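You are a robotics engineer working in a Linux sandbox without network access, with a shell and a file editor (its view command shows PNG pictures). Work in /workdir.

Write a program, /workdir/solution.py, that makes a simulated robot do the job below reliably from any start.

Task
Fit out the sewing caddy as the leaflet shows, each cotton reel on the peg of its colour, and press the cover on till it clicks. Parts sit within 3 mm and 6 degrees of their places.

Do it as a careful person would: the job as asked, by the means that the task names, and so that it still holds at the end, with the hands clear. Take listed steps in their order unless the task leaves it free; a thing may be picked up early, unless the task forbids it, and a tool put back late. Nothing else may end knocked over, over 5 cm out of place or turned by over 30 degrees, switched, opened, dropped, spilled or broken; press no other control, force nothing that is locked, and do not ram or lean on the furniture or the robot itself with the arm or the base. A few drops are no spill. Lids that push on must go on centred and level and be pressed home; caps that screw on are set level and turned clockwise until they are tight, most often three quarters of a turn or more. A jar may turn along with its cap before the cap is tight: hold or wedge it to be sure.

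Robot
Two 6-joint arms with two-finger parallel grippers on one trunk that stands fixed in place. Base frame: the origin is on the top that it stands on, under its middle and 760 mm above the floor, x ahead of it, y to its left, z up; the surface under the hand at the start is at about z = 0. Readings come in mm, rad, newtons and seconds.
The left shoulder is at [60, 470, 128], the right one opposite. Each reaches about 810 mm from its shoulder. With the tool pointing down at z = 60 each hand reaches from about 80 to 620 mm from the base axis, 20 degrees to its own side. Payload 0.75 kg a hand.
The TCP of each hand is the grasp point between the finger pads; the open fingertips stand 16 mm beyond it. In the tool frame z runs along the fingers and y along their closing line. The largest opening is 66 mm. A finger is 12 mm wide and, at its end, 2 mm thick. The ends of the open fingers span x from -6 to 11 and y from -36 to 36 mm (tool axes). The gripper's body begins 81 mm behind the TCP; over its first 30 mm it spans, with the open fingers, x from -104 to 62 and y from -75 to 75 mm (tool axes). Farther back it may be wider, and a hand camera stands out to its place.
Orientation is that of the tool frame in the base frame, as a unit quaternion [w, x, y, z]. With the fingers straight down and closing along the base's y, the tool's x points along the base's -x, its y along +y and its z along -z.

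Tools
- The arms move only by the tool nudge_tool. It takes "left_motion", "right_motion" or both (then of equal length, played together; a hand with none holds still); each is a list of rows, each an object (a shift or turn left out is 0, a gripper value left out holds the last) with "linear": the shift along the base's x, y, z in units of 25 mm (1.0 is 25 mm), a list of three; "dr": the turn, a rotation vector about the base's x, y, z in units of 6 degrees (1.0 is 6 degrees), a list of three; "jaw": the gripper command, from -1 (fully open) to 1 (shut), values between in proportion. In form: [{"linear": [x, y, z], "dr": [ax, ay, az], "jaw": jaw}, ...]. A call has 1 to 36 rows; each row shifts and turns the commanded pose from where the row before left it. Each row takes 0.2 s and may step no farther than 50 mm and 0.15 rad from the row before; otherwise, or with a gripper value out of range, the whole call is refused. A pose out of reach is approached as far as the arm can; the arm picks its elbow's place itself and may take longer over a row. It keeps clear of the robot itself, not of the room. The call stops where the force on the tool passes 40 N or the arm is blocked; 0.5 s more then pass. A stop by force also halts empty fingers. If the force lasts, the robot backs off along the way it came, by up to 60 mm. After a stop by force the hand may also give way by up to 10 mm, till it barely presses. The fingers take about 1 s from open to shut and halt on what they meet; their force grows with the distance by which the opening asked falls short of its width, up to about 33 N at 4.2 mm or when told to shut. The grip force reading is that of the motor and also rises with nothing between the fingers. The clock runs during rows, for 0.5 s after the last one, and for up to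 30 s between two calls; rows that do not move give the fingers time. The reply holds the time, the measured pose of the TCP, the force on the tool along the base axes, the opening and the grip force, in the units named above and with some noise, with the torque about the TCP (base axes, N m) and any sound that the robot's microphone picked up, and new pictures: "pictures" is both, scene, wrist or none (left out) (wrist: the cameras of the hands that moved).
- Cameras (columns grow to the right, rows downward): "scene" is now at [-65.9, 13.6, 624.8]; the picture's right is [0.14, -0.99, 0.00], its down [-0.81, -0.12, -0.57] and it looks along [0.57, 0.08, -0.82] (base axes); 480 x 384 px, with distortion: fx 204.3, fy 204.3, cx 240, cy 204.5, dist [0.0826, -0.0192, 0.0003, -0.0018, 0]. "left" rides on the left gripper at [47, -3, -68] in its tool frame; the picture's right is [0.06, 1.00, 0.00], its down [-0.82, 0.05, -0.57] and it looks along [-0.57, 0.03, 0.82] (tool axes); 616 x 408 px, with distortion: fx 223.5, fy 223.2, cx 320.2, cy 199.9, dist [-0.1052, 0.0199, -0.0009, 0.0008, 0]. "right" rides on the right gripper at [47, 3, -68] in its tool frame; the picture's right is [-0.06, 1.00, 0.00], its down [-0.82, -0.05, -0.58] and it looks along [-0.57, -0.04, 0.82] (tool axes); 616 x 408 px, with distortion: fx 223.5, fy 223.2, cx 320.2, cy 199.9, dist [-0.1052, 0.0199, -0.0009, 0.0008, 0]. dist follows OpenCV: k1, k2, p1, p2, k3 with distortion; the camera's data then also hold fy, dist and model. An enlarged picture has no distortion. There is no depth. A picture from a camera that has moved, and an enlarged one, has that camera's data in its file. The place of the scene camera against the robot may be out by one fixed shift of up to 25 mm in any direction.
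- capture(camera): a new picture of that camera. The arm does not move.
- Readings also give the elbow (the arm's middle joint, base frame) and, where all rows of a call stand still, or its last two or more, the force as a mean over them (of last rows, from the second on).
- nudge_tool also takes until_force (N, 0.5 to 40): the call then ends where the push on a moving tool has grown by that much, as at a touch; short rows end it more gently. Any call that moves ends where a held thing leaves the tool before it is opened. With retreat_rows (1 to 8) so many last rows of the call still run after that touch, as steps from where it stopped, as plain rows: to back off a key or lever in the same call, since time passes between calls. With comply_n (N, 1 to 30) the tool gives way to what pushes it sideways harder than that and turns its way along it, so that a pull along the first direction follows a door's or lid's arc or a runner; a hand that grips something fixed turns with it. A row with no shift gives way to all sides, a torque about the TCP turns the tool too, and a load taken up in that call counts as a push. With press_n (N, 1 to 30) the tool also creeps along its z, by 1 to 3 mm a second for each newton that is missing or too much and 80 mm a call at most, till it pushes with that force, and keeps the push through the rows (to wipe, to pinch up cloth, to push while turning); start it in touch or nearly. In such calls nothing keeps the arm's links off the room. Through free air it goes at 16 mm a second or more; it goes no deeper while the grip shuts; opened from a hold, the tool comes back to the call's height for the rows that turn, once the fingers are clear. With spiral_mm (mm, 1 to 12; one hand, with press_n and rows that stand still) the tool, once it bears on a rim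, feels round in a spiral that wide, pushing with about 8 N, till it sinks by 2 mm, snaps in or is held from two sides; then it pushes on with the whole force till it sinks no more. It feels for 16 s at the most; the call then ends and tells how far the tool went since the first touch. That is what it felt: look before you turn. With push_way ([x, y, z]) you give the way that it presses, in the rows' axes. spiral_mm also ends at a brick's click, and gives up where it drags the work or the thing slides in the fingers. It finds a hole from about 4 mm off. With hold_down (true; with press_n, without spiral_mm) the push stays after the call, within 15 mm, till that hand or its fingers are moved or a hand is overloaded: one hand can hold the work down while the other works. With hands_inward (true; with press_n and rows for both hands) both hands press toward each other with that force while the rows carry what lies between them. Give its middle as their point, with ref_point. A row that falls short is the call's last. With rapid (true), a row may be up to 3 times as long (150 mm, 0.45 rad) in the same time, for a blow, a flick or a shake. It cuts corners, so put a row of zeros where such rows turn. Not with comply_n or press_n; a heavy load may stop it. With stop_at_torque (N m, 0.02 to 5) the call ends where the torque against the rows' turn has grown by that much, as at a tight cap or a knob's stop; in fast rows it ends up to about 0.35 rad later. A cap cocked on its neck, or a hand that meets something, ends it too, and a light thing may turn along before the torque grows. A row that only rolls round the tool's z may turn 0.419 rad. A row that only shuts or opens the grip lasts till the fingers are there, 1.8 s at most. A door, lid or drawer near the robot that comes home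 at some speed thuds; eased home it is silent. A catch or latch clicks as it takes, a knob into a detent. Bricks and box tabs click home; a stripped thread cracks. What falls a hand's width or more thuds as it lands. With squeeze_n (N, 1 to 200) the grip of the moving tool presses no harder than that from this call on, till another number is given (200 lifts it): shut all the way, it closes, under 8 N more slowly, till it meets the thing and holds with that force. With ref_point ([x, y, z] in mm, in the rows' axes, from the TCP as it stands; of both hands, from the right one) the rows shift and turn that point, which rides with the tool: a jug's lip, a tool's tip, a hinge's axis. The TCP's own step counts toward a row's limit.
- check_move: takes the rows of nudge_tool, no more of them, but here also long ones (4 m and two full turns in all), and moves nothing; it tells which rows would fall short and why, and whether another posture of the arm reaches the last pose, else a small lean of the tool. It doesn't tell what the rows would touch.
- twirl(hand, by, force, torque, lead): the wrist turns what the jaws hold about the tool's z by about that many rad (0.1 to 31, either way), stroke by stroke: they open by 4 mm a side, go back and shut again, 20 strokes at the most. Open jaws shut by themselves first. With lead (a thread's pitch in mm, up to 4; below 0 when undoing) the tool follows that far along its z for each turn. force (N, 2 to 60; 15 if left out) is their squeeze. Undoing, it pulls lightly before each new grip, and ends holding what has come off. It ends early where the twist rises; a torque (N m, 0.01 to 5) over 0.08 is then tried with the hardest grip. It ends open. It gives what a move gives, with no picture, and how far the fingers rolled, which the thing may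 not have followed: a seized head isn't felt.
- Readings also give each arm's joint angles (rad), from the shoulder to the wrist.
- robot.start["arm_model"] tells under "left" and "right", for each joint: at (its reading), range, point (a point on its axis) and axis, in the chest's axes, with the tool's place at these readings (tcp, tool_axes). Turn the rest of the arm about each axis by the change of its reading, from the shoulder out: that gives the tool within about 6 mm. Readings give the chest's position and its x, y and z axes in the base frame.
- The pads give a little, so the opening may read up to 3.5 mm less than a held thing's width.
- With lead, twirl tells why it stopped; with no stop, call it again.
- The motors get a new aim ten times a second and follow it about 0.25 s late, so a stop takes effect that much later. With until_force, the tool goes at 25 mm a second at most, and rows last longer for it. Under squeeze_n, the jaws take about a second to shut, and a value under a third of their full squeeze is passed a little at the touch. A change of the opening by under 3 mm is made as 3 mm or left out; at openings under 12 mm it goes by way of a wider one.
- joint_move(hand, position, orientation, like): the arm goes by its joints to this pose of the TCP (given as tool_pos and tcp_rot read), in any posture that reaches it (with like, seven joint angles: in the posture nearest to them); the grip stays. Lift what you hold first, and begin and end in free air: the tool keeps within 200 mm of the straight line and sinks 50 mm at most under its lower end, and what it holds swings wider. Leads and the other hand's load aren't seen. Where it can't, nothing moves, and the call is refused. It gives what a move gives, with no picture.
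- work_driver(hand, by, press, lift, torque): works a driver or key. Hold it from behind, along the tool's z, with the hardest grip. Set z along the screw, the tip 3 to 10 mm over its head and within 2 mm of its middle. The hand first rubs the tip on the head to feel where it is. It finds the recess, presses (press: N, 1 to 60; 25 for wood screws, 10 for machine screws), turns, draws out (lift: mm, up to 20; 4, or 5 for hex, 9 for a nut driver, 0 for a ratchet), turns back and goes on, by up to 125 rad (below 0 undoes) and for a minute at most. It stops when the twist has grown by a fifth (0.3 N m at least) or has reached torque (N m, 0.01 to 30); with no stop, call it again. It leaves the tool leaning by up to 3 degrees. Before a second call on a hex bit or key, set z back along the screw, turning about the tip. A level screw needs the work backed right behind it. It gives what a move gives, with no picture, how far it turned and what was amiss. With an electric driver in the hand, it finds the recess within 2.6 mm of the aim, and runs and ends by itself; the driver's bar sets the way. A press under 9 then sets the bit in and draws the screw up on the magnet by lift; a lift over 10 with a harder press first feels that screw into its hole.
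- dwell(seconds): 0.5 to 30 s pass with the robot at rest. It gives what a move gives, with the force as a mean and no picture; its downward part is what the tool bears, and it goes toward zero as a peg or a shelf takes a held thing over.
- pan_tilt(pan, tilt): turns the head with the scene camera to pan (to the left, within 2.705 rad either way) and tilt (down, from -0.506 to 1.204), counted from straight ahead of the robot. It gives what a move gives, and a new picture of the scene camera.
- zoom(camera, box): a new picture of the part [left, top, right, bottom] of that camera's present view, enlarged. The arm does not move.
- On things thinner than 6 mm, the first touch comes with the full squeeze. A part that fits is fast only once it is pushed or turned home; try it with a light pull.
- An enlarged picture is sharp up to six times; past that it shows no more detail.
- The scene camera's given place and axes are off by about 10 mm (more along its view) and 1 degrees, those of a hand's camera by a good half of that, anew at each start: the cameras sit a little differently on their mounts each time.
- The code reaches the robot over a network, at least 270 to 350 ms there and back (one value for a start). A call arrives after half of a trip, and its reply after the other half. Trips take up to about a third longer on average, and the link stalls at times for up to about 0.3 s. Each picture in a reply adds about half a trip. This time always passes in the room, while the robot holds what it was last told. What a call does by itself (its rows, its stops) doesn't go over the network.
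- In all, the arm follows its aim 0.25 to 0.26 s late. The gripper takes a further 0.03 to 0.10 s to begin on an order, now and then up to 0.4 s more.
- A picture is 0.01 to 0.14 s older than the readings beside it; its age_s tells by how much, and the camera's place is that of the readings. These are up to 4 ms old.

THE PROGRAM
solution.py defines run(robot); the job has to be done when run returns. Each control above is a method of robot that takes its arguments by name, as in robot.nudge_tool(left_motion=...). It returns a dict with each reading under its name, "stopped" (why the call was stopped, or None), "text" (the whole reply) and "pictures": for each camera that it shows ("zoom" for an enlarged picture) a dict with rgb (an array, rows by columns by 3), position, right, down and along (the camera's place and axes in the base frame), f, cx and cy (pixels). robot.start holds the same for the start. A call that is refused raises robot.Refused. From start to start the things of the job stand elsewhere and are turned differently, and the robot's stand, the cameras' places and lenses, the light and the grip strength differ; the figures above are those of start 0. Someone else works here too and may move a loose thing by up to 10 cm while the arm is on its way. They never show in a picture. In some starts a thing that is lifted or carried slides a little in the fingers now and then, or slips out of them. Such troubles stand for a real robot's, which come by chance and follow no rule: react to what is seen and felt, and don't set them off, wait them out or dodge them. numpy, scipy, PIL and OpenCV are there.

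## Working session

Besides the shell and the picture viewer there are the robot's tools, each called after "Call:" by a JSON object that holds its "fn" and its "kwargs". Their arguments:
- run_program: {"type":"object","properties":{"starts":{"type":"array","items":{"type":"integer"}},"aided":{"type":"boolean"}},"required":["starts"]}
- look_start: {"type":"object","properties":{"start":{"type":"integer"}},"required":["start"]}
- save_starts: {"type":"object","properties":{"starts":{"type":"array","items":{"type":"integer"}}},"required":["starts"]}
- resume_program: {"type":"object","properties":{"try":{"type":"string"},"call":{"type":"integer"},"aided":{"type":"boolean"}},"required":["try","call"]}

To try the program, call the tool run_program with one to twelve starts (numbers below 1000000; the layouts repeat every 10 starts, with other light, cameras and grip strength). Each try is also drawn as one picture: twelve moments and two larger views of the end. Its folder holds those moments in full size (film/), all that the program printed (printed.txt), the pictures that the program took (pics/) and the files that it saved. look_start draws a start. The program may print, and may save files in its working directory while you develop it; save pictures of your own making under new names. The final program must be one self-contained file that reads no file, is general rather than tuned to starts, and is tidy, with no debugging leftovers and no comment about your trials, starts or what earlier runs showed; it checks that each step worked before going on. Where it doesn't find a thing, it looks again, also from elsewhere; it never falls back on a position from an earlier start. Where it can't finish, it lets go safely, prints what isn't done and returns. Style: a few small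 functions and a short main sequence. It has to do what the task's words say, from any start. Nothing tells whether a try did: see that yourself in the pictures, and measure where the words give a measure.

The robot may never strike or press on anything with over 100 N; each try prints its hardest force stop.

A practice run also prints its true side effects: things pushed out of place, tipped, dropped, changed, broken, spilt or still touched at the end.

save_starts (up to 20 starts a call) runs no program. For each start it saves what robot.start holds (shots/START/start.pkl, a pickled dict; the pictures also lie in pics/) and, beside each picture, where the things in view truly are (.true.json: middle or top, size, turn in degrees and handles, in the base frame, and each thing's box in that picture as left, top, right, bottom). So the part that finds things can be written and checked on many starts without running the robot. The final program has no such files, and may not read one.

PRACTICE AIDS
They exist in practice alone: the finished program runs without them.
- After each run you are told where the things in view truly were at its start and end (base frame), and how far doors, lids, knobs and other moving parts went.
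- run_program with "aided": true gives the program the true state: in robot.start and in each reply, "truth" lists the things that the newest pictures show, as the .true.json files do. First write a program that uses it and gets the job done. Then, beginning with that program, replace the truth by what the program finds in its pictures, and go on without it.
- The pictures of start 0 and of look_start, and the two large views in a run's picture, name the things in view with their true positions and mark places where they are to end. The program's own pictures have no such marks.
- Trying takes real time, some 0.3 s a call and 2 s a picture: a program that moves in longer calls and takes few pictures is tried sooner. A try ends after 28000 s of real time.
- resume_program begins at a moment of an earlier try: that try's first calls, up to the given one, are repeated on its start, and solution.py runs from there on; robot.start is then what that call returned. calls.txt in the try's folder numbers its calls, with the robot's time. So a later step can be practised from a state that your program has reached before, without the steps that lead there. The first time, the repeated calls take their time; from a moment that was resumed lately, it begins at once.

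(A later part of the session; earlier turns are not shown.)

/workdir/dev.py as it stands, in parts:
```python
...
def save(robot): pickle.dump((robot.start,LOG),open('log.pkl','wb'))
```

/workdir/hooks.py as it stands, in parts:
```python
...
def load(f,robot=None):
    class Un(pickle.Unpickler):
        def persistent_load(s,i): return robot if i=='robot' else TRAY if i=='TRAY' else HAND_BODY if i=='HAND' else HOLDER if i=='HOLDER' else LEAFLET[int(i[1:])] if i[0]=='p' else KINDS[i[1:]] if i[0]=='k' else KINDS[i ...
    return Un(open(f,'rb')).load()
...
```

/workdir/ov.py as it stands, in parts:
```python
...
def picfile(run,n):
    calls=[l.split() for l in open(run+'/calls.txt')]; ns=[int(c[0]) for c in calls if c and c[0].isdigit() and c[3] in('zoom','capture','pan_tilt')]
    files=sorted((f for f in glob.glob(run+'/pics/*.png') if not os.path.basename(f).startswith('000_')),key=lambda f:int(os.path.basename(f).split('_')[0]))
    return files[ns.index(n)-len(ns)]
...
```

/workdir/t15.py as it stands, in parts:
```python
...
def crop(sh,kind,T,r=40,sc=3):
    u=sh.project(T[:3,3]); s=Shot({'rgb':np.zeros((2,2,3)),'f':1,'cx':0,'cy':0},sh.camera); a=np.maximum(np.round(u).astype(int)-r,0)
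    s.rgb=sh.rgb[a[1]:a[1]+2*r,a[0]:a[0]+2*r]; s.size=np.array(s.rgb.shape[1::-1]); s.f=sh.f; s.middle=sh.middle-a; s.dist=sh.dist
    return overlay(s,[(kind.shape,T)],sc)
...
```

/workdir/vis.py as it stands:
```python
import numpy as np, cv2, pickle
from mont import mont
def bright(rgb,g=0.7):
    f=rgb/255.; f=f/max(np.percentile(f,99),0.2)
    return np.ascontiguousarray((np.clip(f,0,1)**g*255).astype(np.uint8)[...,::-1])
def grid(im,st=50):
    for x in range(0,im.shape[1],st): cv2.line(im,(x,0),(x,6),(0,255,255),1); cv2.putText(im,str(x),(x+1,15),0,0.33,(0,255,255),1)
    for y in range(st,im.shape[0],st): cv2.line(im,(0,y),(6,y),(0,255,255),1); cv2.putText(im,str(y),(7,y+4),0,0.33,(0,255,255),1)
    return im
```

View /workdir/runs/041_start96/film.png

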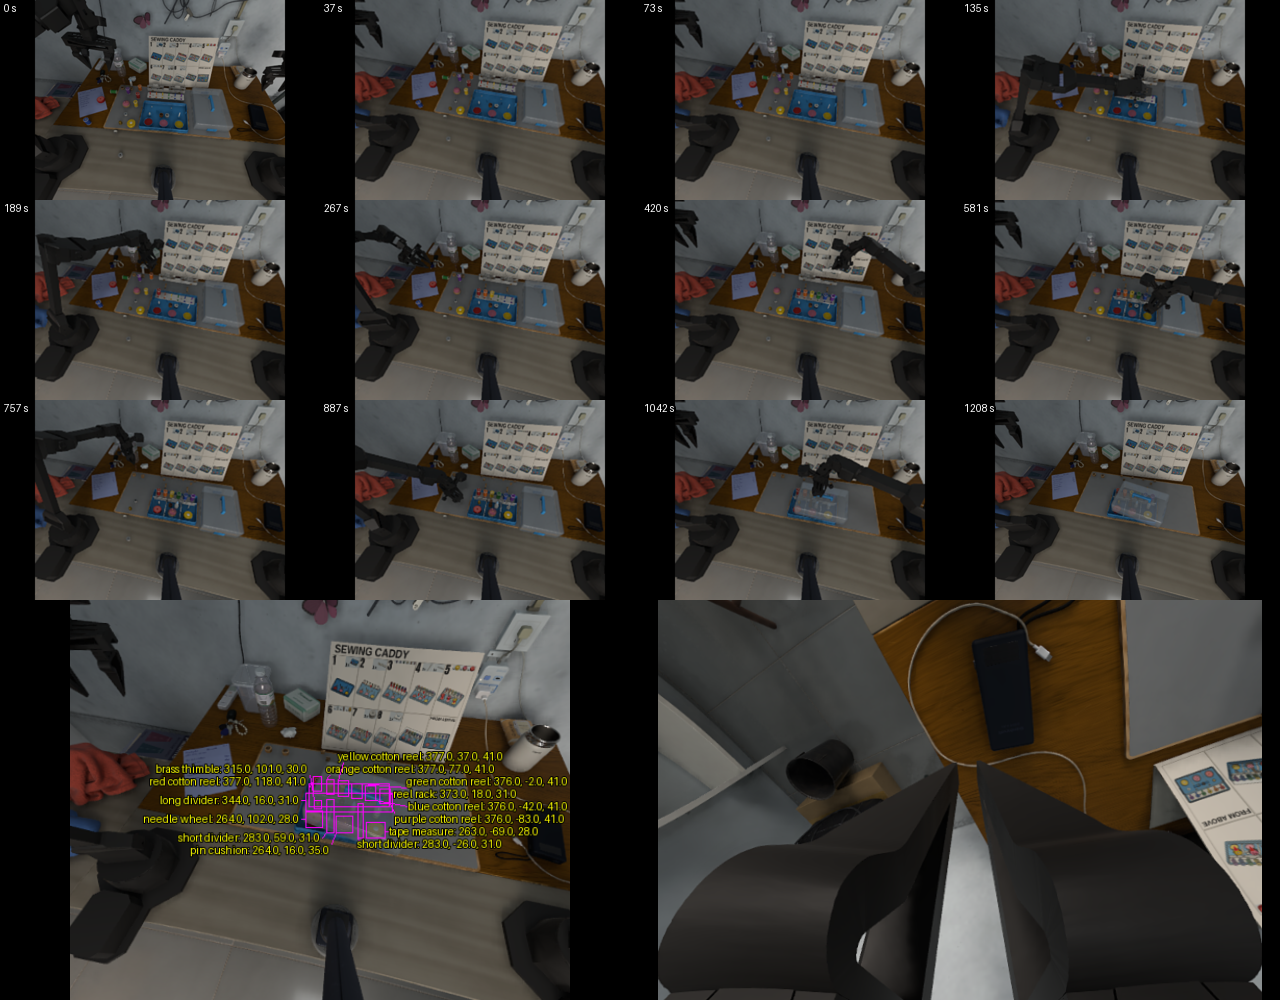

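```bash
cd /workdir && ls runs/041_start96 && ls runs/041_start96/pics | wc -l && tail -n 150 runs/041_start96/calls.txt | cut -c1-170; cat pv.py
```

```text
calls.txt
film
film.png
pics
printed.txt
solution.py
610
587 982.9 s nudge_tool
588 983.3 s capture
589 988.5 s nudge_tool
590 989.0 s zoom
591 989.6 s check_move
592 991.8 s nudge_tool
593 992.2 s zoom
594 994.6 s nudge_tool
595 996.3 s nudge_tool
596 997.9 s nudge_tool
597 1000.4 s nudge_tool
598 1004.9 s nudge_tool
599 1005.3 s capture
600 1005.9 s zoom
601 1006.5 s zoom
602 1011.7 s nudge_tool
603 1012.1 s capture
604 1012.7 s zoom
605 1013.3 s zoom
606 1018.2 s nudge_tool
607 1020.1 s nudge_tool
608 1022.0 s nudge_tool
609 1023.9 s nudge_tool
610 1025.8 s nudge_tool
611 1027.5 s nudge_tool
612 1029.2 s nudge_tool
613 1030.8 s nudge_tool
614 1032.7 s nudge_tool
615 1034.4 s nudge_tool
616 1036.5 s nudge_tool
617 1036.8 s capture
618 1037.4 s zoom
619 1038.1 s zoom
620 1041.7 s nudge_tool
621 1043.6 s nudge_tool
622 1045.3 s nudge_tool
623 1047.0 s nudge_tool
624 1048.8 s nudge_tool
625 1050.4 s nudge_tool
626 1052.1 s nudge_tool
627 1054.0 s nudge_tool
628 1055.8 s nudge_tool
629 1057.7 s nudge_tool
630 1059.6 s nudge_tool
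631 1059.9 s capture
632 1060.5 s zoom
633 1061.1 s zoom
634 1064.7 s nudge_tool
635 1066.6 s nudge_tool
636 1068.3 s nudge_tool
637 1070.1 s nudge_tool
638 1071.8 s nudge_tool
639 1073.5 s nudge_tool
640 1075.2 s nudge_tool
641 1077.1 s nudge_tool
642 1078.9 s nudge_tool
643 1080.6 s nudge_tool
644 1082.5 s nudge_tool
645 1082.8 s capture
646 1083.4 s zoom
647 1084.0 s zoom
648 1088.8 s nudge_tool
649 1090.5 s nudge_tool
650 1092.2 s nudge_tool
651 1093.8 s nudge_tool
652 1095.5 s nudge_tool
653 1097.5 s nudge_tool
654 1099.3 s nudge_tool
655 1101.2 s nudge_tool
656 1103.1 s nudge_tool
657 1105.0 s nudge_tool
658 1106.7 s nudge_tool
659 1107.0 s capture
660 1107.6 s zoom
661 1108.2 s zoom
662 1111.6 s nudge_tool
663 1113.5 s nudge_tool
664 1115.4 s nudge_tool
665 1117.1 s nudge_tool
666 1119.0 s nudge_tool
667 1120.9 s nudge_tool
668 1122.8 s nudge_tool
669 1124.6 s nudge_tool
670 1126.6 s nudge_tool
671 1128.3 s nudge_tool
672 1130.0 s nudge_tool
673 1130.3 s capture
674 1130.9 s zoom
675 1131.5 s zoom
676 1136.5 s nudge_tool
677 1138.2 s nudge_tool
678 1140.1 s nudge_tool
679 1142.0 s nudge_tool
680 1143.9 s nudge_tool
681 1145.8 s nudge_tool
682 1147.5 s nudge_tool
683 1149.1 s nudge_tool
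684 1150.7 s nudge_tool
685 1152.0 s nudge_tool
686 1153.1 s joint_move
687 1155.1 s nudge_tool
688 1156.3 s joint_move
689 1162.7 s nudge_tool
690 1167.9 s nudge_tool
691 1168.3 s capture
692 1168.9 s zoom
693 1173.5 s nudge_tool
694 1173.9 s capture
695 1174.6 s zoom
696 1178.2 s nudge_tool
697 1178.5 s capture
698 1179.2 s zoom
699 1185.6 s nudge_tool
700 1186.0 s zoom
701 1186.6 s zoom
702 1187.2 s zoom
703 1187.7 s zoom
704 1188.2 s zoom
705 1188.8 s zoom
706 1189.3 s zoom
707 1189.9 s zoom
708 1190.5 s zoom
709 1191.0 s zoom
710 1191.6 s zoom
711 1192.1 s zoom
712 1192.7 s zoom
713 1193.2 s zoom
714 1193.8 s zoom
715 1194.4 s zoom
716 1195.0 s zoom
717 1195.5 s zoom
718 1196.1 s zoom
719 1196.6 s zoom
720 1197.2 s zoom
721 1197.8 s zoom
722 1198.3 s zoom
723 1198.8 s zoom
724 1199.3 s zoom
725 1199.9 s zoom
726 1200.4 s zoom
727 1201.0 s zoom
728 1201.5 s zoom
729 1202.1 s zoom
730 1202.7 s zoom
731 1203.2 s zoom
732 1203.7 s zoom
733 1204.3 s zoom
734 1204.8 s zoom
735 1207.1 s joint_move
736 1208.2 s joint_move
"""pv.py RUN n... : pictures by call number"""
from ov import *
from vis import bright
ims=[]
for n in sys.argv[2:]:
    im=bright(np.float32(Image.open(picfile('runs/'+sys.argv[1],int(n))).convert('RGB'))); cv2.putText(im,n,(5,18),0,.55,(0,255,255),1); ims.append(im)
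mont(ims,'v/a.png',2 if len(ims) in (2,4) else 3,1 if len(ims)<=4 else .8)
```

```bash
cd /workdir && export OMP_NUM_THREADS=1 OPENBLAS_NUM_THREADS=1; python pv.py 041_start96 599 601 605 617 619 633 647 661 675 && cp v/a.png v/b.png && python pv.py 041_start96 603 659 673 691; sed -n 555,590p runs/041_start96/calls.txt; ls runs/041_start96/pics | tail -5; cat ov.py | head -60
```

```text
555 916.1 s nudge_tool
556 916.5 s zoom
557 925.0 s nudge_tool
558 925.5 s zoom
559 926.3 s check_move
560 929.1 s nudge_tool
561 929.5 s zoom
562 931.7 s nudge_tool
563 933.4 s nudge_tool
564 935.4 s nudge_tool
565 937.0 s nudge_tool
566 938.9 s nudge_tool
567 941.6 s nudge_tool
568 948.1 s nudge_tool
569 948.5 s capture
570 949.1 s zoom
571 951.3 s nudge_tool
572 951.7 s capture
573 952.3 s zoom
574 954.3 s nudge_tool
575 956.2 s nudge_tool
576 958.1 s nudge_tool
577 960.0 s nudge_tool
578 961.7 s nudge_tool
579 962.1 s capture
580 962.7 s zoom
581 964.4 s nudge_tool
582 966.4 s nudge_tool
583 966.8 s zoom
584 974.8 s nudge_tool
585 980.4 s nudge_tool
586 980.8 s capture
587 982.9 s nudge_tool
588 983.3 s capture
589 988.5 s nudge_tool
590 989.0 s zoom
788_zoom.png
789_zoom.json
789_zoom.png
790_zoom.json
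790_zoom.png
"""ov.py RUN tagprefix... : overlays of logged refine calls"""
from hooks import *
from tools import overlay, mont
import glob, sys
from PIL import Image
def picfile(run,n):
    calls=[l.split() for l in open(run+'/calls.txt')]; ns=[int(c[0]) for c in calls if c and c[0].isdigit() and c[3] in('zoom','capture','pan_tilt')]
    files=sorted((f for f in glob.glob(run+'/pics/*.png') if not os.path.basename(f).startswith('000_')),key=lambda f:int(os.path.basename(f).split('_')[0]))
    return files[ns.index(n)-len(ns)]
def unpack(run,d):
    sh=Shot({'rgb':np.array(Image.open(picfile(run,d['n'])).convert('RGB')),'f':1,'cx':0,'cy':0},d['camera'],d['gains']); sh.__dict__.update(d)
    sh.blockers=[(fingers(b) if isinstance(b,float) else b,T) for b,T in d['blockers']]; return sh
def case(f):
    run=f.split('/o/')[0]; shots,*rest=load(f); return [unpack(run,d) for d in shots],*rest
def cases(run,pat): return sorted(glob.glob(f'runs/{run}/o/*{pat}*.pkl'))
if __name__=='__main__':
    ims=[]
    for t in sys.argv[2:]:
        for f in cases(sys.argv[1],t):
            shots,kind,T,cov,R0=case(f); r=RAW['refine'](shots,kind,T,cov); R=r.pose; print(os.path.basename(f),gap(R0,R)/U,'%.2f'%r.share,r.count); im=overlay(shots[-1],[(kind.shape,R)]); cv2.putText(im,os.path.basename(f)[:-4],(5,18),0,.55,(0,255,255),1); ims.append(im)
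    mont(ims,'v/a.png',2 if len(ims)<=4 else 3,1 if len(ims)<=6 else .8)
```

View /workdir/v/b.png

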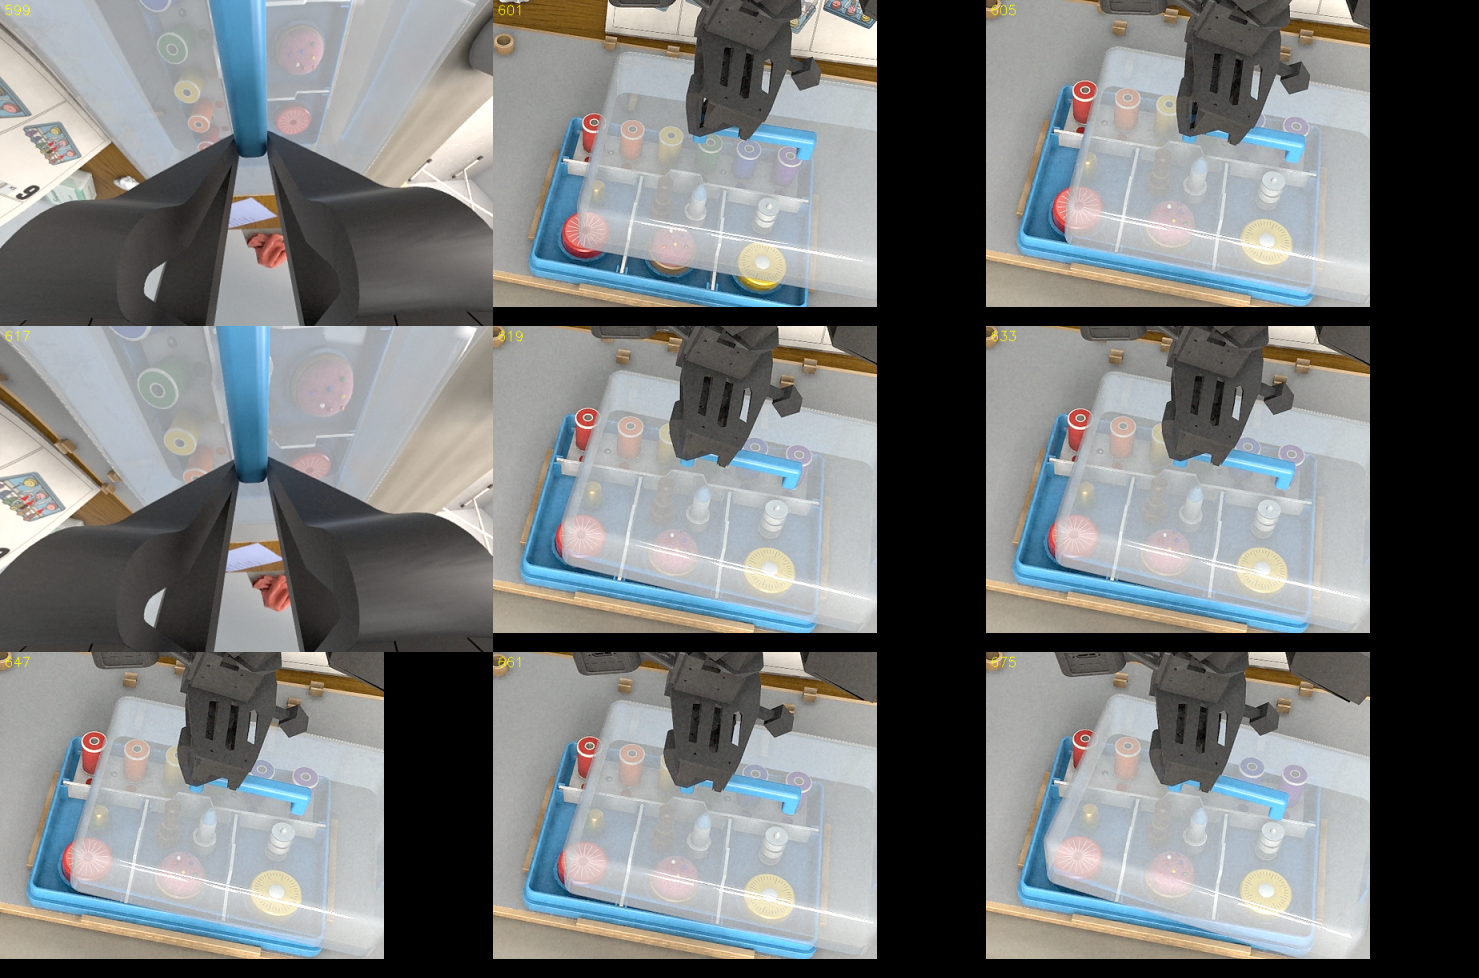

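View /workdir/v/a.png

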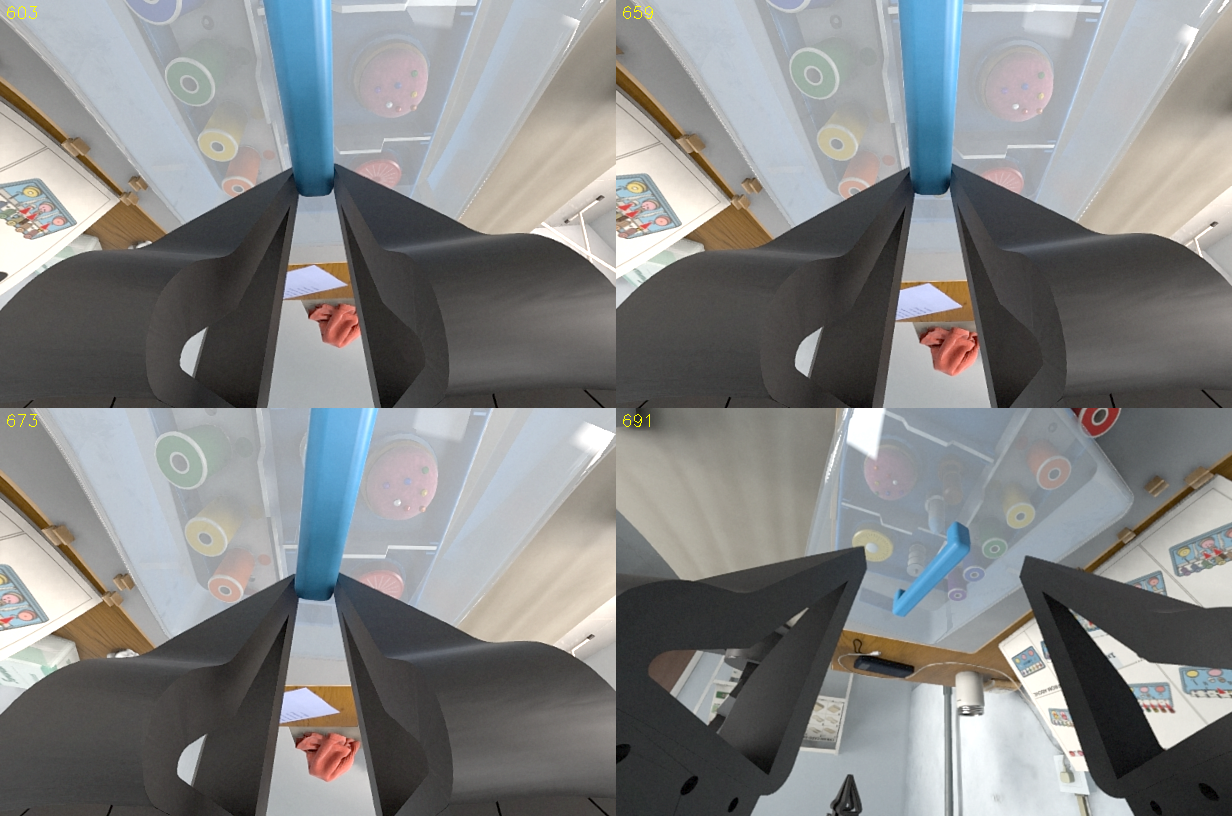

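```bash
cd /workdir && export OMP_NUM_THREADS=1 OPENBLAS_NUM_THREADS=1; python pv.py 041_start96 586 588 590 593; ls runs/041_start96/film; python - <<'E'
from PIL import Image
import glob
fs=sorted(glob.glob('/workdir/runs/041_start96/film/*'))
print([(f.split('/')[-1],Image.open(f).size) for f in fs])
E
```

```text
00_0s.png
01_37s.png
02_73s.png
03_135s.png
04_189s.png
05_267s.png
06_420s.png
07_581s.png
08_757s.png
09_887s.png
10_1042s.png
11_1208s.png
[('00_0s.png', (640, 400)), ('01_37s.png', (640, 400)), ('02_73s.png', (640, 400)), ('03_135s.png', (640, 400)), ('04_189s.png', (640, 400)), ('05_267s.png', (640, 400)), ('06_420s.png', (640, 400)), ('07_581s.png', (640, 400)), ('08_757s.png', (640, 400)), ('09_887s.png', (640, 400)), ('10_1042s.png', (640, 400)), ('11_1208s.png', (640, 400))]
```

View /workdir/v/a.png

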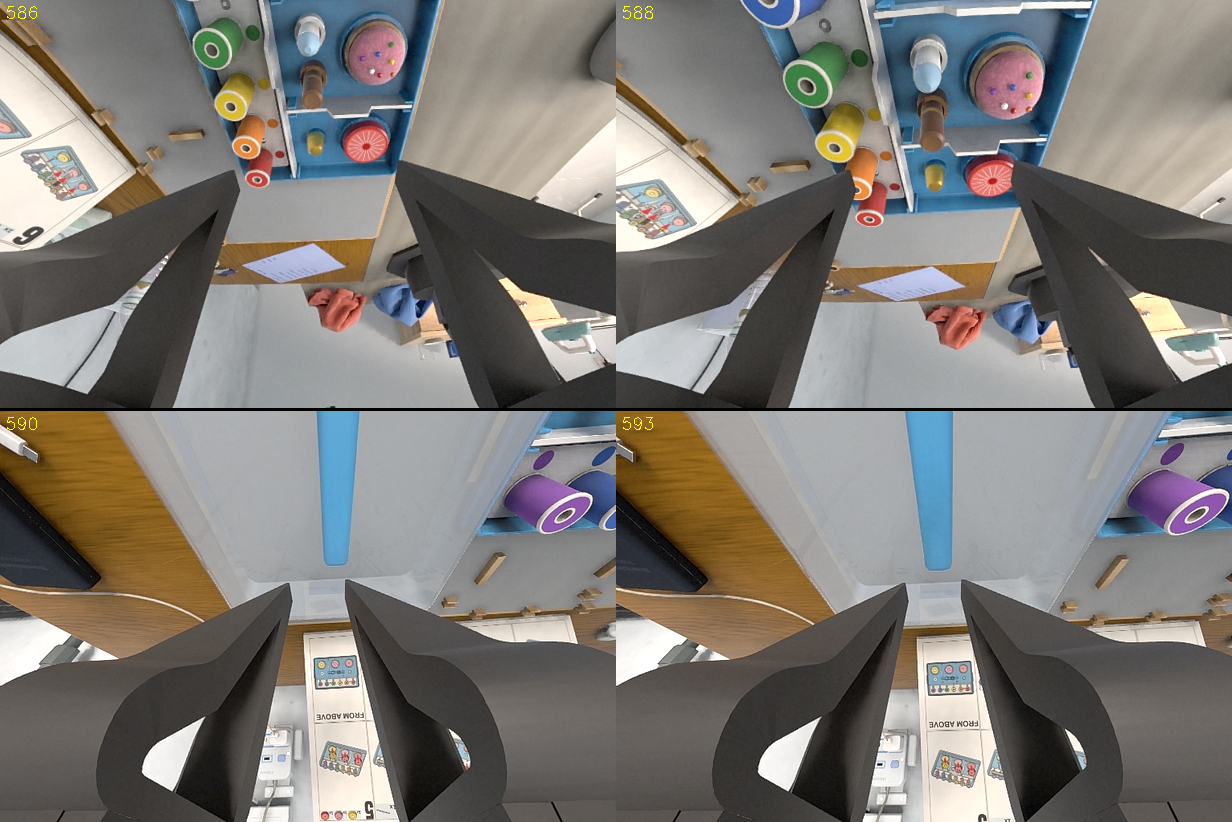

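```bash
cd /workdir && export OMP_NUM_THREADS=1 OPENBLAS_NUM_THREADS=1; python - <<'E'
from PIL import Image
import numpy as np
ims=[Image.open(f'/workdir/runs/041_start96/film/{n}.png').convert('RGB').crop((280,130,520,290)).resize((720,480),Image.LANCZOS) for n in ('01_37s','09_887s')]
o=Image.new('RGB',(1440,480)); o.paste(ims[0],(0,0)); o.paste(ims[1],(720,0)); o.save('v/b.png')
E
awk '{print $4}' runs/041_start96/calls.txt | uniq -c | awk '{n+=$1; if($1>20) print n-$1+1, $0}'; ls *.py; cat t63.py; cat hooks.py | head -80; ls runs/040_start86 runs/040_start86/o | head -30
```

```text
29      35 zoom
700      35 zoom
ba.py
ba1.py
ba2.py
ba3.py
ba4.py
core.py
dev.py
dm.py
ds.py
dt.py
dv.py
e.py
ed.py
fin.py
fz.py
grid.py
hooks.py
kin.py
mont.py
mv.py
old.py
old2.py
ov.py
pv.py
rect.py
sc.py
sm.py
solution.py
st.py
stress.py
sv.py
t1.py
t10.py
t11.py
t12.py
t13.py
t14.py
t15.py
t16.py
t17.py
t18.py
t19.py
t2.py
t20.py
t21.py
t22.py
t23.py
t24.py
t25.py
t26.py
t27.py
t28.py
t29.py
t3.py
t30.py
t31.py
t32.py
t33.py
t34.py
t35.py
t36.py
t37.py
t38.py
t39.py
t4.py
t40.py
t41.py
t42.py
t43.py
t44.py
t45.py
t46.py
t47.py
t48.py
t5.py
t50.py
t51.py
t52.py
t53.py
t54.py
t55.py
t56.py
t57.py
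t58.py
t59.py
t6.py
t60.py
t61.py
t62.py
t63.py
t7.py
t8.py
t9.py
tools.py
vis.py
wrapper.py
from hooks import *
import glob
run='runs/'+sys.argv[1]; a,b=map(int,sys.argv[2:4])
M=load(run+'/moves.pkl'); bench,_=load(sorted(glob.glob(run+'/state_*'))[-1])
for m in M:
    if a<=m['n']<=b:
        arm=[x for x in bench.arms if x.side==m['side']][0]; P=lambda q:(arm.tools(np.atleast_2d(q))[0]@pose(PINCH))[:3,3]
        print(m['n'],len(m['path'])-1,'from',P(m['q0']),'want',P(m['path'][-1])-P(m['q0']),'got',P(m['q'])-P(m['q0']),'dq want',1e3*(m['path'][-1]-m['q0']),'got',1e3*(m['q']-m['q0']),'F',np.array(m['force']))
"""dev hooks: logging, state dumps for resuming, overlays"""
import core, sys, pickle, numpy as np, os, time, traceback, warnings, json, functools
from core import *
from tools import overlay
warnings.simplefilter('ignore')
np.set_printoptions(precision=1,suppress=True,linewidth=190)
U=np.array([1,1,1,DEG,DEG,DEG]); MOVES=[]; RAW={}; S=dict(n=0,clock=0,step=0)
KINDS={s.kind.name:s.kind for s in LEAFLET}
class Proxy:
    def __init__(s,r): s.r=r; s.start=r.start; s.Refused=r.Refused
    def __getattr__(s,name):
        f=getattr(s.r,name)
        def g(**k):
            out=f(**k); S['n']+=1; S['clock']=out.get('clock',S['clock']); S['last']=out
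            for p in out.get('pictures',{}).values(): p['n']=S['n']
            if out.get('stopped'): log('STOPPED',name,out['stopped'])
            if out.get('heard'): log('SOUND',repr(out['heard']))
            return out
        return g
def log(*a):
    if os.path.abspath('.')!='/workdir': print('[%d]'%S['n'],*a,file=open('log.txt','a'))
def ids(o):
    if isinstance(o,Proxy): return 'robot'
    if isinstance(o,Kind): return 'k'+o.name
    if isinstance(o,Step): return 'p%d'%LEAFLET.index(o)
    if o is TRAY: return 'TRAY'
    if o is HAND_BODY: return 'HAND'
    if o is HOLDER: return 'HOLDER'
    if isinstance(o,Shape):
        for k in KINDS.values():
            if o is k.shape: return 's'+k.name
class P(pickle.Pickler):
    def persistent_id(s,o): return ids(o)
def dump(o,f):
    with open(f,'wb') as h: P(h).dump(o)
def load(f,robot=None):
    class Un(pickle.Unpickler):
        def persistent_load(s,i): return robot if i=='robot' else TRAY if i=='TRAY' else HAND_BODY if i=='HAND' else HOLDER if i=='HOLDER' else LEAFLET[int(i[1:])] if i[0]=='p' else KINDS[i[1:]] if i[0]=='k' else KINDS[i[1:]].shape
    return Un(open(f,'rb')).load()
def wrap(owner,name):
    def deco(g):
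        f=getattr(owner,name); RAW.setdefault(name,f); setattr(owner,name,functools.wraps(f)(lambda *a,**k:g(f,*a,**k))); return g
    return deco
def hl(T): return '%.0f/%.0f'%(np.degrees(np.arctan2(-T[0,1],T[1,1])),np.degrees(np.arcsin(-T[2,0])))
def describe(p): return '%s%.1f %s>%s'%(p.arm.side[0],p.cost,hl(p.start@p.grasp),hl(p.seat@p.grasp))
def name_of(shape): return (ids(shape) or 'fing').replace(' ','_')
@wrap(Shot,'__init__')
def _(f,s,picture,*a,**k): f(s,picture,*a,**k); s.n=picture.get('n')
def pack(sh):
    d={k:v for k,v in sh.__dict__.items() if k!='rgb'}; d['blockers']=[(b if ids(b) else 2*float(abs(b.quads[0,0,1])),T) for b,T in sh.blockers]; return d
VERB=os.path.exists('/workdir/verbose')
@wrap(Arm,'follow')
def _(f,s,path,*a,**k):
    q0=s.q; bias=s.bias.copy(); r=f(s,path,*a,**k); miss=gap(s.tools(path[-1:])[0]@pose(PINCH),s.tool@pose(PINCH))/U
    MOVES.append(dict(n=S['n'],side=s.side,q0=q0,path=path,q=s.q,cmd=s.unchain(s.command)[0],stop=r,force=s.reply[s.side+'_force'],opening=s.opening,bias=bias,free=k.get('free',True)))
    if VERB: log('   move',len(path)-1,'by',gap(s.tools(path[:1])[0]@pose(PINCH),s.tools(path[-1:])[0]@pose(PINCH))[:3],'miss',miss,'F',np.array(s.reply[s.side+'_force']))
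    return r
@wrap(Arm,'grip')
def _(f,s,o,**k):
    a=s.tool; f(s,o,**k); log('  grip %.1f -> %.1f F%.0f'%(o,s.opening,s.reply[s.side+'_grasp_force']),'moved',(gap(a,s.tool)/U)[:3])
@wrap(Arm,'calibrate')
def _(f,s,shot,shape,**k):
    a=s.tool; r=f(s,shot,shape,**k)
    if VERB or not r: log('  calib',r,gap(a,s.tool)/U)
    return r
@wrap(core,'plan')
def _(f,*a,**k):
    p=f(*a,**k)
    if sys._getframe(2).f_code.co_name not in ('<lambda>','<genexpr>'): log('  plan',describe(p),'at',p.start[:3,3],'tilt %.0f'%np.degrees(np.arccos(np.clip(p.start[2,2],-1,1))))
    return p
@wrap(core,'refine')
def _(f,shots,kind,T,cov,*a,**k):
    r=f(shots,kind,T,cov,*a,**k); tag='%04d_%s'%(S['n'],kind.name.replace(' ','_'))
    log('  refine',kind.name,gap(T,r.pose)/U,'share %.2f n %d'%(r.share,r.count),'at',r.pose[:3,3],'axis',r.pose[:2,2]/DEG,'agree %.2f'%shots[-1].agreement(kind.shape,r.pose),'<'.join([n for n in (sys._getframe(i).f_code.co_name for i in range(2,6)) if n not in ('match','_','<lambda>')][:2]))
    os.makedirs('o',exist_ok=True); dump(([pack(s) for s in shots],kind,T,cov,r.pose),f'o/{tag}.pkl')
    return r
def state(bench):
    k=len(LEAFLET)-len(bench.todo); dump((bench,S['n']),'state_%02d_%d.pkl'%(k,S['n'])); dump(MOVES,'moves.pkl')
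@wrap(core,'fit_part')
def _(f,bench,step,*a):
runs/040_start86:
calls.txt
film
film.png
log.txt
moves.pkl
o
pics
printed.txt
solution.py
state_00_58.pkl
state_01_89.pkl
state_02_117.pkl
state_03_143.pkl
state_04_169.pkl
state_05_194.pkl
state_06_217.pkl
state_07_245.pkl
state_08_275.pkl
state_09_304.pkl
state_10_348.pkl
state_11_375.pkl
state_12_399.pkl
state_13_425.pkl
state_14_449.pkl
state_15_473.pkl
state_16_497.pkl
state_17_528.pkl
state_18_558.pkl
state_19_586.pkl
```

View /workdir/v/b.png

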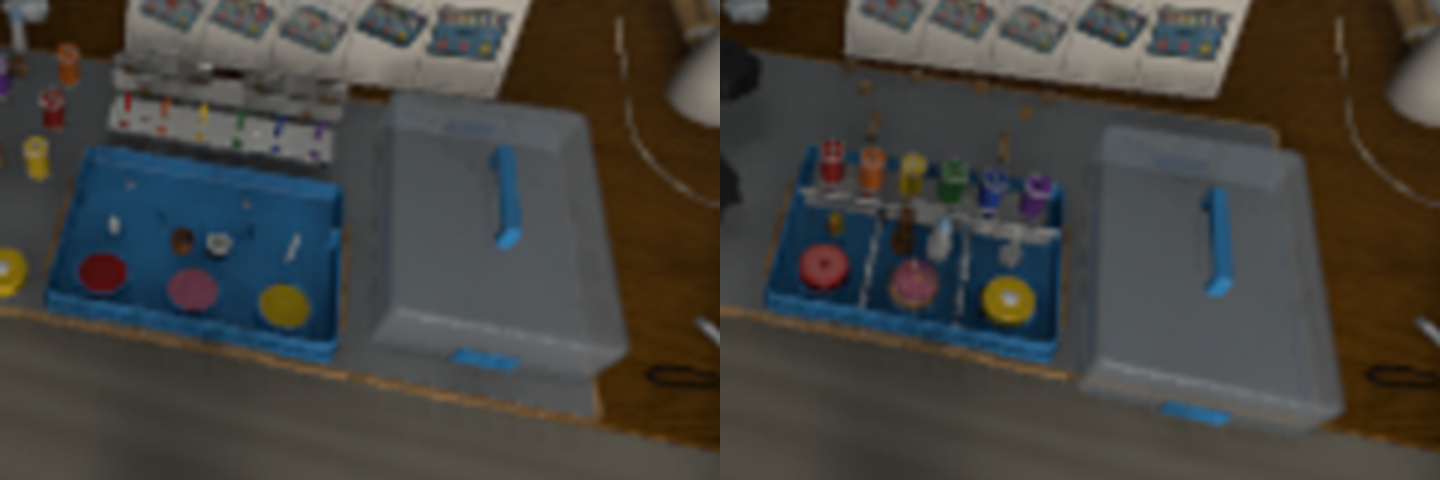

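```bash
cd /workdir && cat wrapper.py; sed -n 80,140p hooks.py; cp wrapper.py solution.py
```

```text
import sys; sys.path.insert(0,'/workdir')
import hooks
def run(robot): hooks.main(robot)
def _(f,bench,step,*a):
    state(bench); log('== step',LEAFLET.index(step),step.kind.name,'t=%.0f'%S['clock']); return f(bench,step,*a)
def resume(robot,path):
    robot=Proxy(robot); bench,S['n']=load(path,robot)
    for a in bench.arms: a.outward=np.sign(a.root[1])
    if isinstance(bench.done,list): bench.done={s:T for s,(_,T) in zip(LEAFLET,bench.done)}
    return bench

@wrap(Arm,'settle')
def _(f,s,goal,point,*a):
    n=S['n']; r=f(s,goal,point,*a); log('  settled in',S['n']-n,apply(s.tool,point)-apply(goal,point),'yaw %.1f'%(gap(goal,s.tool)[5]/DEG),'' if r else 'FAILED'); return r
@wrap(Arm,'ease')
def _(f,s,goal,point,**k):
    r=f(s,goal,point,**k)
    if k: log('  entered',apply(s.tool,point)-apply(goal,point),'F',np.array(s.reply[s.side+'_force']))
    return r

def _init(s,*a): Exception.__init__(s,*a); log('RETRY',*a)
Retry.__init__=_init
@wrap(core,'recognise')
def _(f,shot,wanted,known):
    r=f(shot,wanted,known); left=list(wanted)
    for k,T in r[0]: left.remove(k)
    log('  survey missing',[k.name for k in left],'found',[(k.name,*T[:3,3].round().astype(int).tolist(),int(np.degrees(np.arccos(np.clip(T[2,2],-1,1))))) for k,T in r[0]])
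    cv2.imwrite('survey_%04d.jpg'%S['n'],np.uint8(np.clip(shot.rgb[...,::-1],0,255))); dump((pack(shot),wanted,known),'survey_%04d.pkl'%S['n'])
    return r
@wrap(Arm,'press')
def _(f,s,force): f(s,force); log('  pressed',force,s.tool[:3,3])
def main(robot,path=None,steps=99):
    try: main2(robot,path,steps)
    finally: dump(MOVES,'moves.pkl'); log('END t=%.0f'%S['clock'])
def main2(robot,path,steps):
    if path is None: core.run(Proxy(robot))
    else:
        bench=resume(robot,path)
        try:
            for step in bench.todo[:steps] if isinstance(steps,int) else [LEAFLET[k] for k in steps]: bench.done[step]=core.complete(bench,step)
        except Unfinished as e: print('stopped',e)
        stand_clear(bench)
@wrap(Arm,'sink')
def _(f,s,depth):
    f(s,depth); goal,point=S['goal']; log('  entered',apply(s.tool,point)-apply(goal,point),'F',np.array(s.reply[s.side+'_force']))
@wrap(core,'lower')
def _(f,*a):
    S['goal']=a[1:3]; n=S['n']; r=f(*a); log('  lowered in',S['n']-n,'left %.1f'%r); return r
```

Call:
{"fn": "run_program", "kwargs": {"starts": [96]}}

```text
start 96: the program ran to its end; ended at 1166 s after 704 calls; force stops 0; side effects: none; picture: runs/042_start96/film.png
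truly, at the start (base frame, mm): reel rack middle [458.0, 15.0, 35.0], turned -90.0 degrees; red cotton reel middle [442.0, 192.0, 29.0], turned -90.0 degrees; orange cotton reel middle [510.0, 192.0, 29.0], turned -90.0 degrees; yellow cotton reel middle [375.0, 192.0, 29.0], turned -90.0 degrees; green cotton reel middle [473.0, 361.0, 12.0], turned 0.0 degrees; blue cotton reel middle [237.0, 426.0, 20.0], turned 80.0 degrees; purple cotton reel middle [476.0, 263.0, 29.0], turned 82.0 degrees; long divider middle [510.0, 15.0, 27.0], turned -90.0 degrees; short divider middle [540.0, 90.0, 27.0], turned -90.0 degrees; short divider middle [540.0, -60.0, 27.0], turned -90.0 degrees; needle wheel middle [400.0, 420.0, 9.0], turned -55.0 degrees; tape measure middle [245.0, 192.0, 18.0], turned -90.0 degrees; pin cushion middle [375.0, 252.0, 25.0], turned -90.0 degrees; brass thimble middle [245.0, 252.0, 20.0], turned -90.0 degrees; white bobbin middle [81.0, 207.0, 6.0], turned 64.0 degrees; white bobbin middle [304.0, 239.0, 15.0], turned 119.0 degrees
truly, at the end (base frame, mm): reel rack middle [371.0, 14.0, 31.0], turned -90.0 degrees; red cotton reel middle [376.0, 114.0, 41.0], turned -159.0 degrees; orange cotton reel middle [376.0, 74.0, 41.0], turned -105.0 degrees; yellow cotton reel middle [376.0, 34.0, 41.0], turned -91.0 degrees; green cotton reel middle [375.0, -6.0, 41.0], turned -149.0 degrees; blue cotton reel middle [375.0, -46.0, 41.0], turned 109.0 degrees; purple cotton reel middle [375.0, -86.0, 41.0], turned 97.0 degrees; long divider middle [341.0, 14.0, 31.0], turned -90.0 degrees; short divider middle [281.0, 57.0, 31.0], turned -1.0 degrees; short divider middle [281.0, -29.0, 31.0], turned 180.0 degrees; needle wheel middle [263.0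, 99.0, 28.0], turned -115.0 degrees; tape measure middle [261.0, -71.0, 28.0], turned -16.0 degrees; pin cushion middle [262.0, 14.0, 35.0], turned -180.0 degrees; brass thimble middle [314.0, 98.0, 30.0], turned -105.0 degrees; white bobbin middle [314.0, -71.0, 25.0], turned 116.0 degrees; white bobbin middle [314.0, -71.0, 37.0], turned 88.0 degrees
```

```bash
cd /workdir && grep -n "RETRY\|survey\|STOPPED" runs/042_start96/log.txt | cut -c1-260; sed -n '/== step 19/,$p' runs/042_start96/log.txt | cut -c1-200
```

```text
1:[63]   survey missing [] found [('reel rack', 146, 0, 36, 0), ('cover', 69, -257, 50, 0), ('long divider', 199, 0, 27, 0), ('short divider', 229, -75, 27, 0), ('short divider', 229, 75, 27, 0), ('tape measure', -66, 178, 16, 0), ('chalk pencil', 237, 245, 37
24:[94] RETRY the red reel has been moved
28:[143]   survey missing [] found [('cover', 69, -257, 50, 0), ('long divider', 199, 0, 27, 0), ('short divider', 229, 75, 27, 0), ('short divider', 229, -75, 27, 0), ('tape measure', -66, 178, 16, 0), ('chalk pencil', 237, 245, 37, 0), ('needle wheel', 90, 4
[665] == step 19 cover t=1090
[665]   plan r0.1 0/16>90/15 at [  69.2 -257.3   49.7] tilt 1
[670]   plan r0.1 0/16>90/15 at [  69.2 -257.3   49.7] tilt 1
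[672]   refine cover [ 0.7 -0.6 -2.1 -0.5  0.8 -0.2] share 0.83 n 143 at [  68.  -256.8   49.9] axis [0.3 0.1] agree 0.94 sight<approach
[673]   plan r-0.3 -0/15>90/15 at [  68.  -256.8   49.9] tilt 0
[675]   refine cover [-0.9  0.1 -0.  -0.1 -0.  -0.1] share 0.79 n 128 at [  67.1 -256.7   49.9] axis [0.2 0.2] agree 0.94 confirm<pick
[676]   settled in 0 [-0.6  0.2 -0.9] yaw -0.1 
[677]   grip 0.0 -> 13.4 F29 moved [0.9 1.  0.3]
[680]   calib False [0. 0. 0. 0. 0. 0.]
[682]   refine cover [-0.2  0.   0.4  0.1  0.1 -0. ] share 0.75 n 484 at [ -0.1   0.3 123.5] axis [0.1 0.1] agree 0.85 in_hand<look_at_seat
[684]   calib False [0. 0. 0. 0. 0. 0.]
[686]   refine cover [ 0.1  0.1 -0.   0.1  0.1 -0.2] share 0.80 n 494 at [-1.   0.2 80.7] axis [ 0.2 -0.1] agree 0.93 in_hand<look_at_seat
[691]   settled in 5 [-0.2  0.3 -0.6] yaw -0.0 
[692]   entered [-0.4 -0.3  4.5] F [ 1.9  3.  -1.9]
[693]   lowered in 2 left 0.1
[694]   calib False [0. 0. 0. 0. 0. 0.]
[696]   refine cover [-0.1  0.   0.   0.2  0.2 -0.2] share 0.80 n 477 at [-0.1 -0.2 64.1] axis [ 0.  -0.3] agree 0.93 in_hand<look_at_seat
[697] SOUND 'snap'
[698]   pressed 26 [ -0.5  -0.1 109.8]
[699]   grip 18.6 -> 18.5 F0 moved [0.3 0.3 0.1]
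[704] END t=1165
```

```bash
cd /workdir && python - <<'E'
from PIL import Image
import glob
fs=sorted(glob.glob('runs/041_start96/film/*'))[1:10]
o=Image.new('RGB',(1500,1002))
for k,f in enumerate(fs): o.paste(Image.open(f).convert('RGB').crop((270,110,540,290)).resize((500,334),Image.LANCZOS).point(lambda v:min(255,v*1.6)),(500*(k%3),334*(k//3)))
o.save('v/b.png')
E
```

```text
(no output)
```

View /workdir/v/b.png

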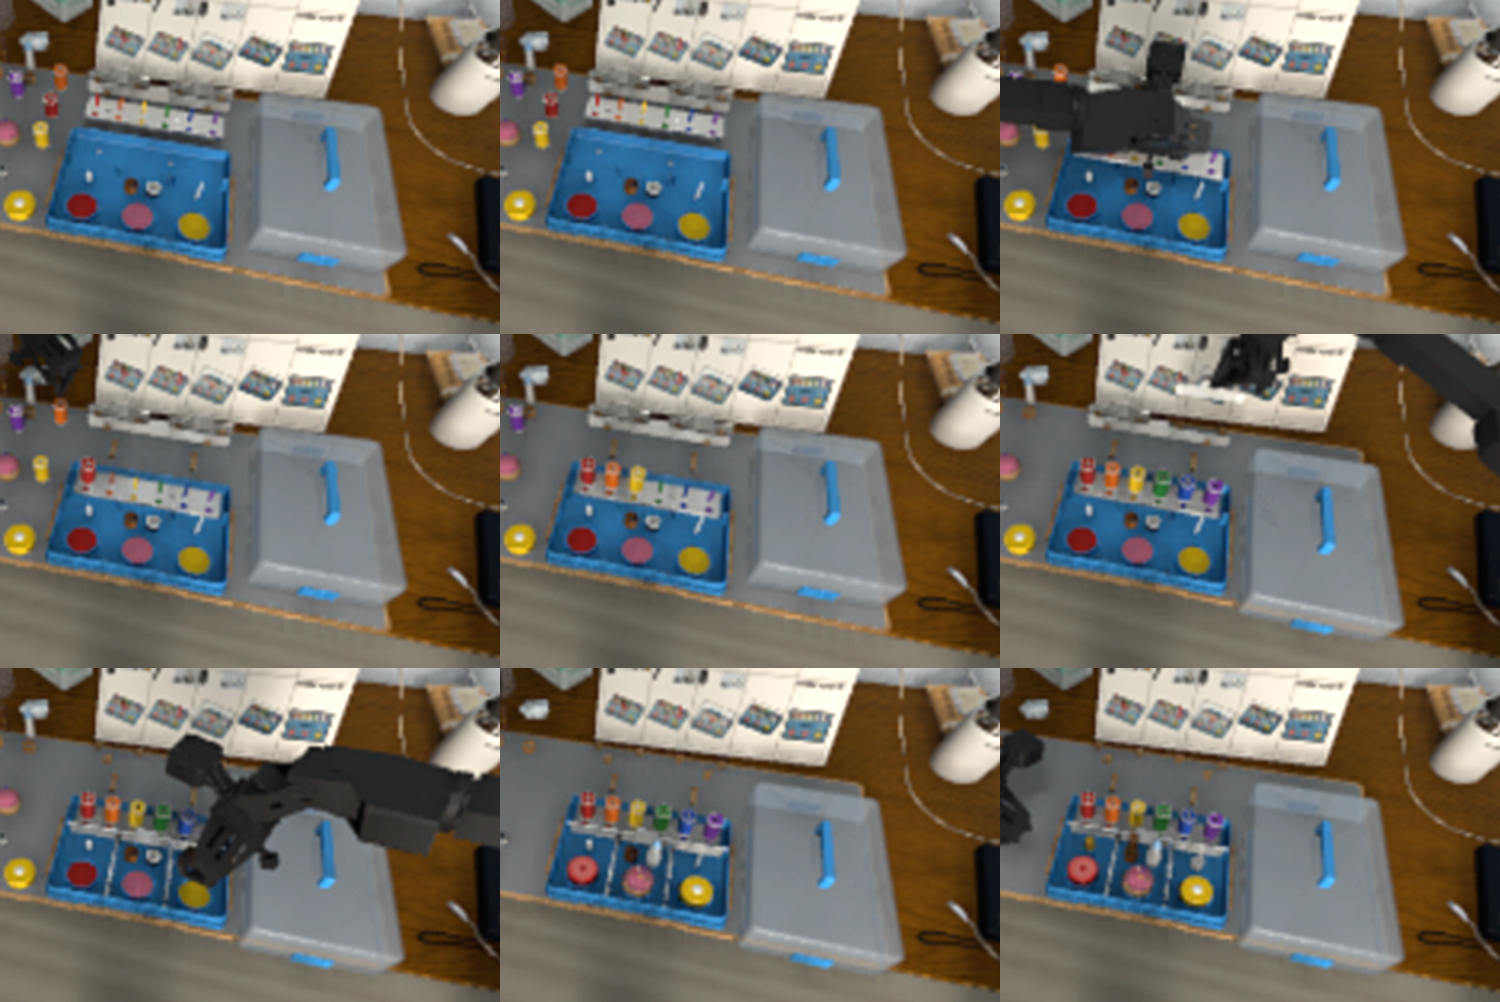

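```bash
cd /workdir && export OMP_NUM_THREADS=1 OPENBLAS_NUM_THREADS=1; awk '$2>340 && $2<425' runs/041_start96/calls.txt | awk '{printf "%s:%s:%s ",$1,$2,$4}'; python - <<'E'
from ov import *
run='runs/041_start96'
for l in open(run+'/calls.txt'):
    c=l.split()
    if c[0].isdigit() and c[3] in('zoom','capture') and 340<float(c[1])<425:
        f=picfile(run,int(c[0])); j=json.load(open(f[:-3]+'json')); print(c[0],c[1],f.split('/')[-1],np.array(j['position']))
E
```

```text
210:341.5:nudge_tool 211:343.4:nudge_tool 212:345.3:nudge_tool 213:347.0:nudge_tool 214:347.3:capture 215:348.0:zoom 216:349.6:nudge_tool 217:351.7:nudge_tool 218:352.1:zoom 219:357.2:nudge_tool 220:357.6:zoom 221:358.5:check_move 222:360.8:nudge_tool 223:361.2:zoom 224:363.7:nudge_tool 225:365.2:nudge_tool 226:367.7:nudge_tool 227:371.7:nudge_tool 228:372.1:capture 229:372.7:zoom 230:375.1:nudge_tool 231:375.5:capture 232:376.1:zoom 233:378.2:nudge_tool 234:380.1:nudge_tool 235:382.0:nudge_tool 236:383.9:nudge_tool 237:385.5:nudge_tool 238:385.9:capture 239:386.5:zoom 240:388.5:nudge_tool 241:390.6:nudge_tool 242:391.0:zoom 243:399.1:nudge_tool 244:404.6:nudge_tool 245:405.0:zoom 246:405.6:check_move 247:407.8:nudge_tool 248:408.2:zoom 249:410.8:nudge_tool 250:412.8:nudge_tool 251:414.6:nudge_tool 252:416.4:nudge_tool 253:417.6:nudge_tool 254:420.1:nudge_tool 255:424.9:nudge_tool 214 347.3 247_left.png [353.9  28.5 104.8]
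215 348.0 248_zoom.png [353.9  28.5 104.8]
218 352.1 251_zoom.png [353.7  28.6 139.9]
220 357.6 254_zoom.png [452.7 359.5 143.3]
223 361.2 257_zoom.png [454.6 335.8 114.5]
228 372.1 262_left.png [349.1 -11.2 177.2]
229 372.7 263_zoom.png [349.1 -11.2 177.2]
231 375.5 265_left.png [352.2 -11.9 140.6]
232 376.1 266_zoom.png [352.3 -12.  140.7]
238 385.9 273_left.png [353.9 -11.8 106.9]
239 386.5 274_zoom.png [353.9 -11.8 107. ]
242 391.0 277_zoom.png [354.  -13.4 139.2]
245 405.0 281_zoom.png [ 529.3 -167.3  135.4]
248 408.2 284_zoom.png [ 531.4 -142.6  108.6]
```

```bash
cd /workdir && export OMP_NUM_THREADS=1 OPENBLAS_NUM_THREADS=1; python pv.py 041_start96 228 238 245 248 && cp v/a.png v/b.png; grep -n "== step 7" -A8 runs/042_start96/log.txt | cut -c1-170
```

```text
120:[310] == step 7 short divider t=490
121-[310]   plan l0.7 -90/25>-0/25 at [229.3  75.   26.6] tilt 6
122-[312]   refine short divider [-1.4  1.  -2.3 -0.1 -0.3  0.2] share 0.76 n 104 at [227.8  76.   24.5] axis [-0.4  0.1] agree 1.00 sight<approach
123-[313]   plan l0.2 -90/25>-0/25 at [227.8  76.   24.5] tilt 6
124-[315]   refine short divider [ 0.2  0.1  0.1 -0.   0.4 -0.1] share 0.64 n 62 at [227.9  76.1  24.5] axis [-6.   0.2] agree 1.00 confirm<pick
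125-[318]   settled in 2 [ 0.7 -1.   0.6] yaw 0.3 
126-[319]   grip 0.0 -> 2.1 F29 moved [-2.4  1.4 -0.8]
127-[324]   refine short divider [ 0.6 -0.2  0.2 -0.3 -0.7 -0.9] share 0.68 n 123 at [-31.1  41.6 102.6] axis [-0.3  0.4] agree 0.89 in_hand<look_at_seat
128-[328]   refine short divider [-0.   0.   0.1 -0.2  0.1 -0.2] share 0.80 n 138 at [-30.3  43.3  58.6] axis [-0.1  0.1] agree 0.82 in_hand<look_at_seat
```

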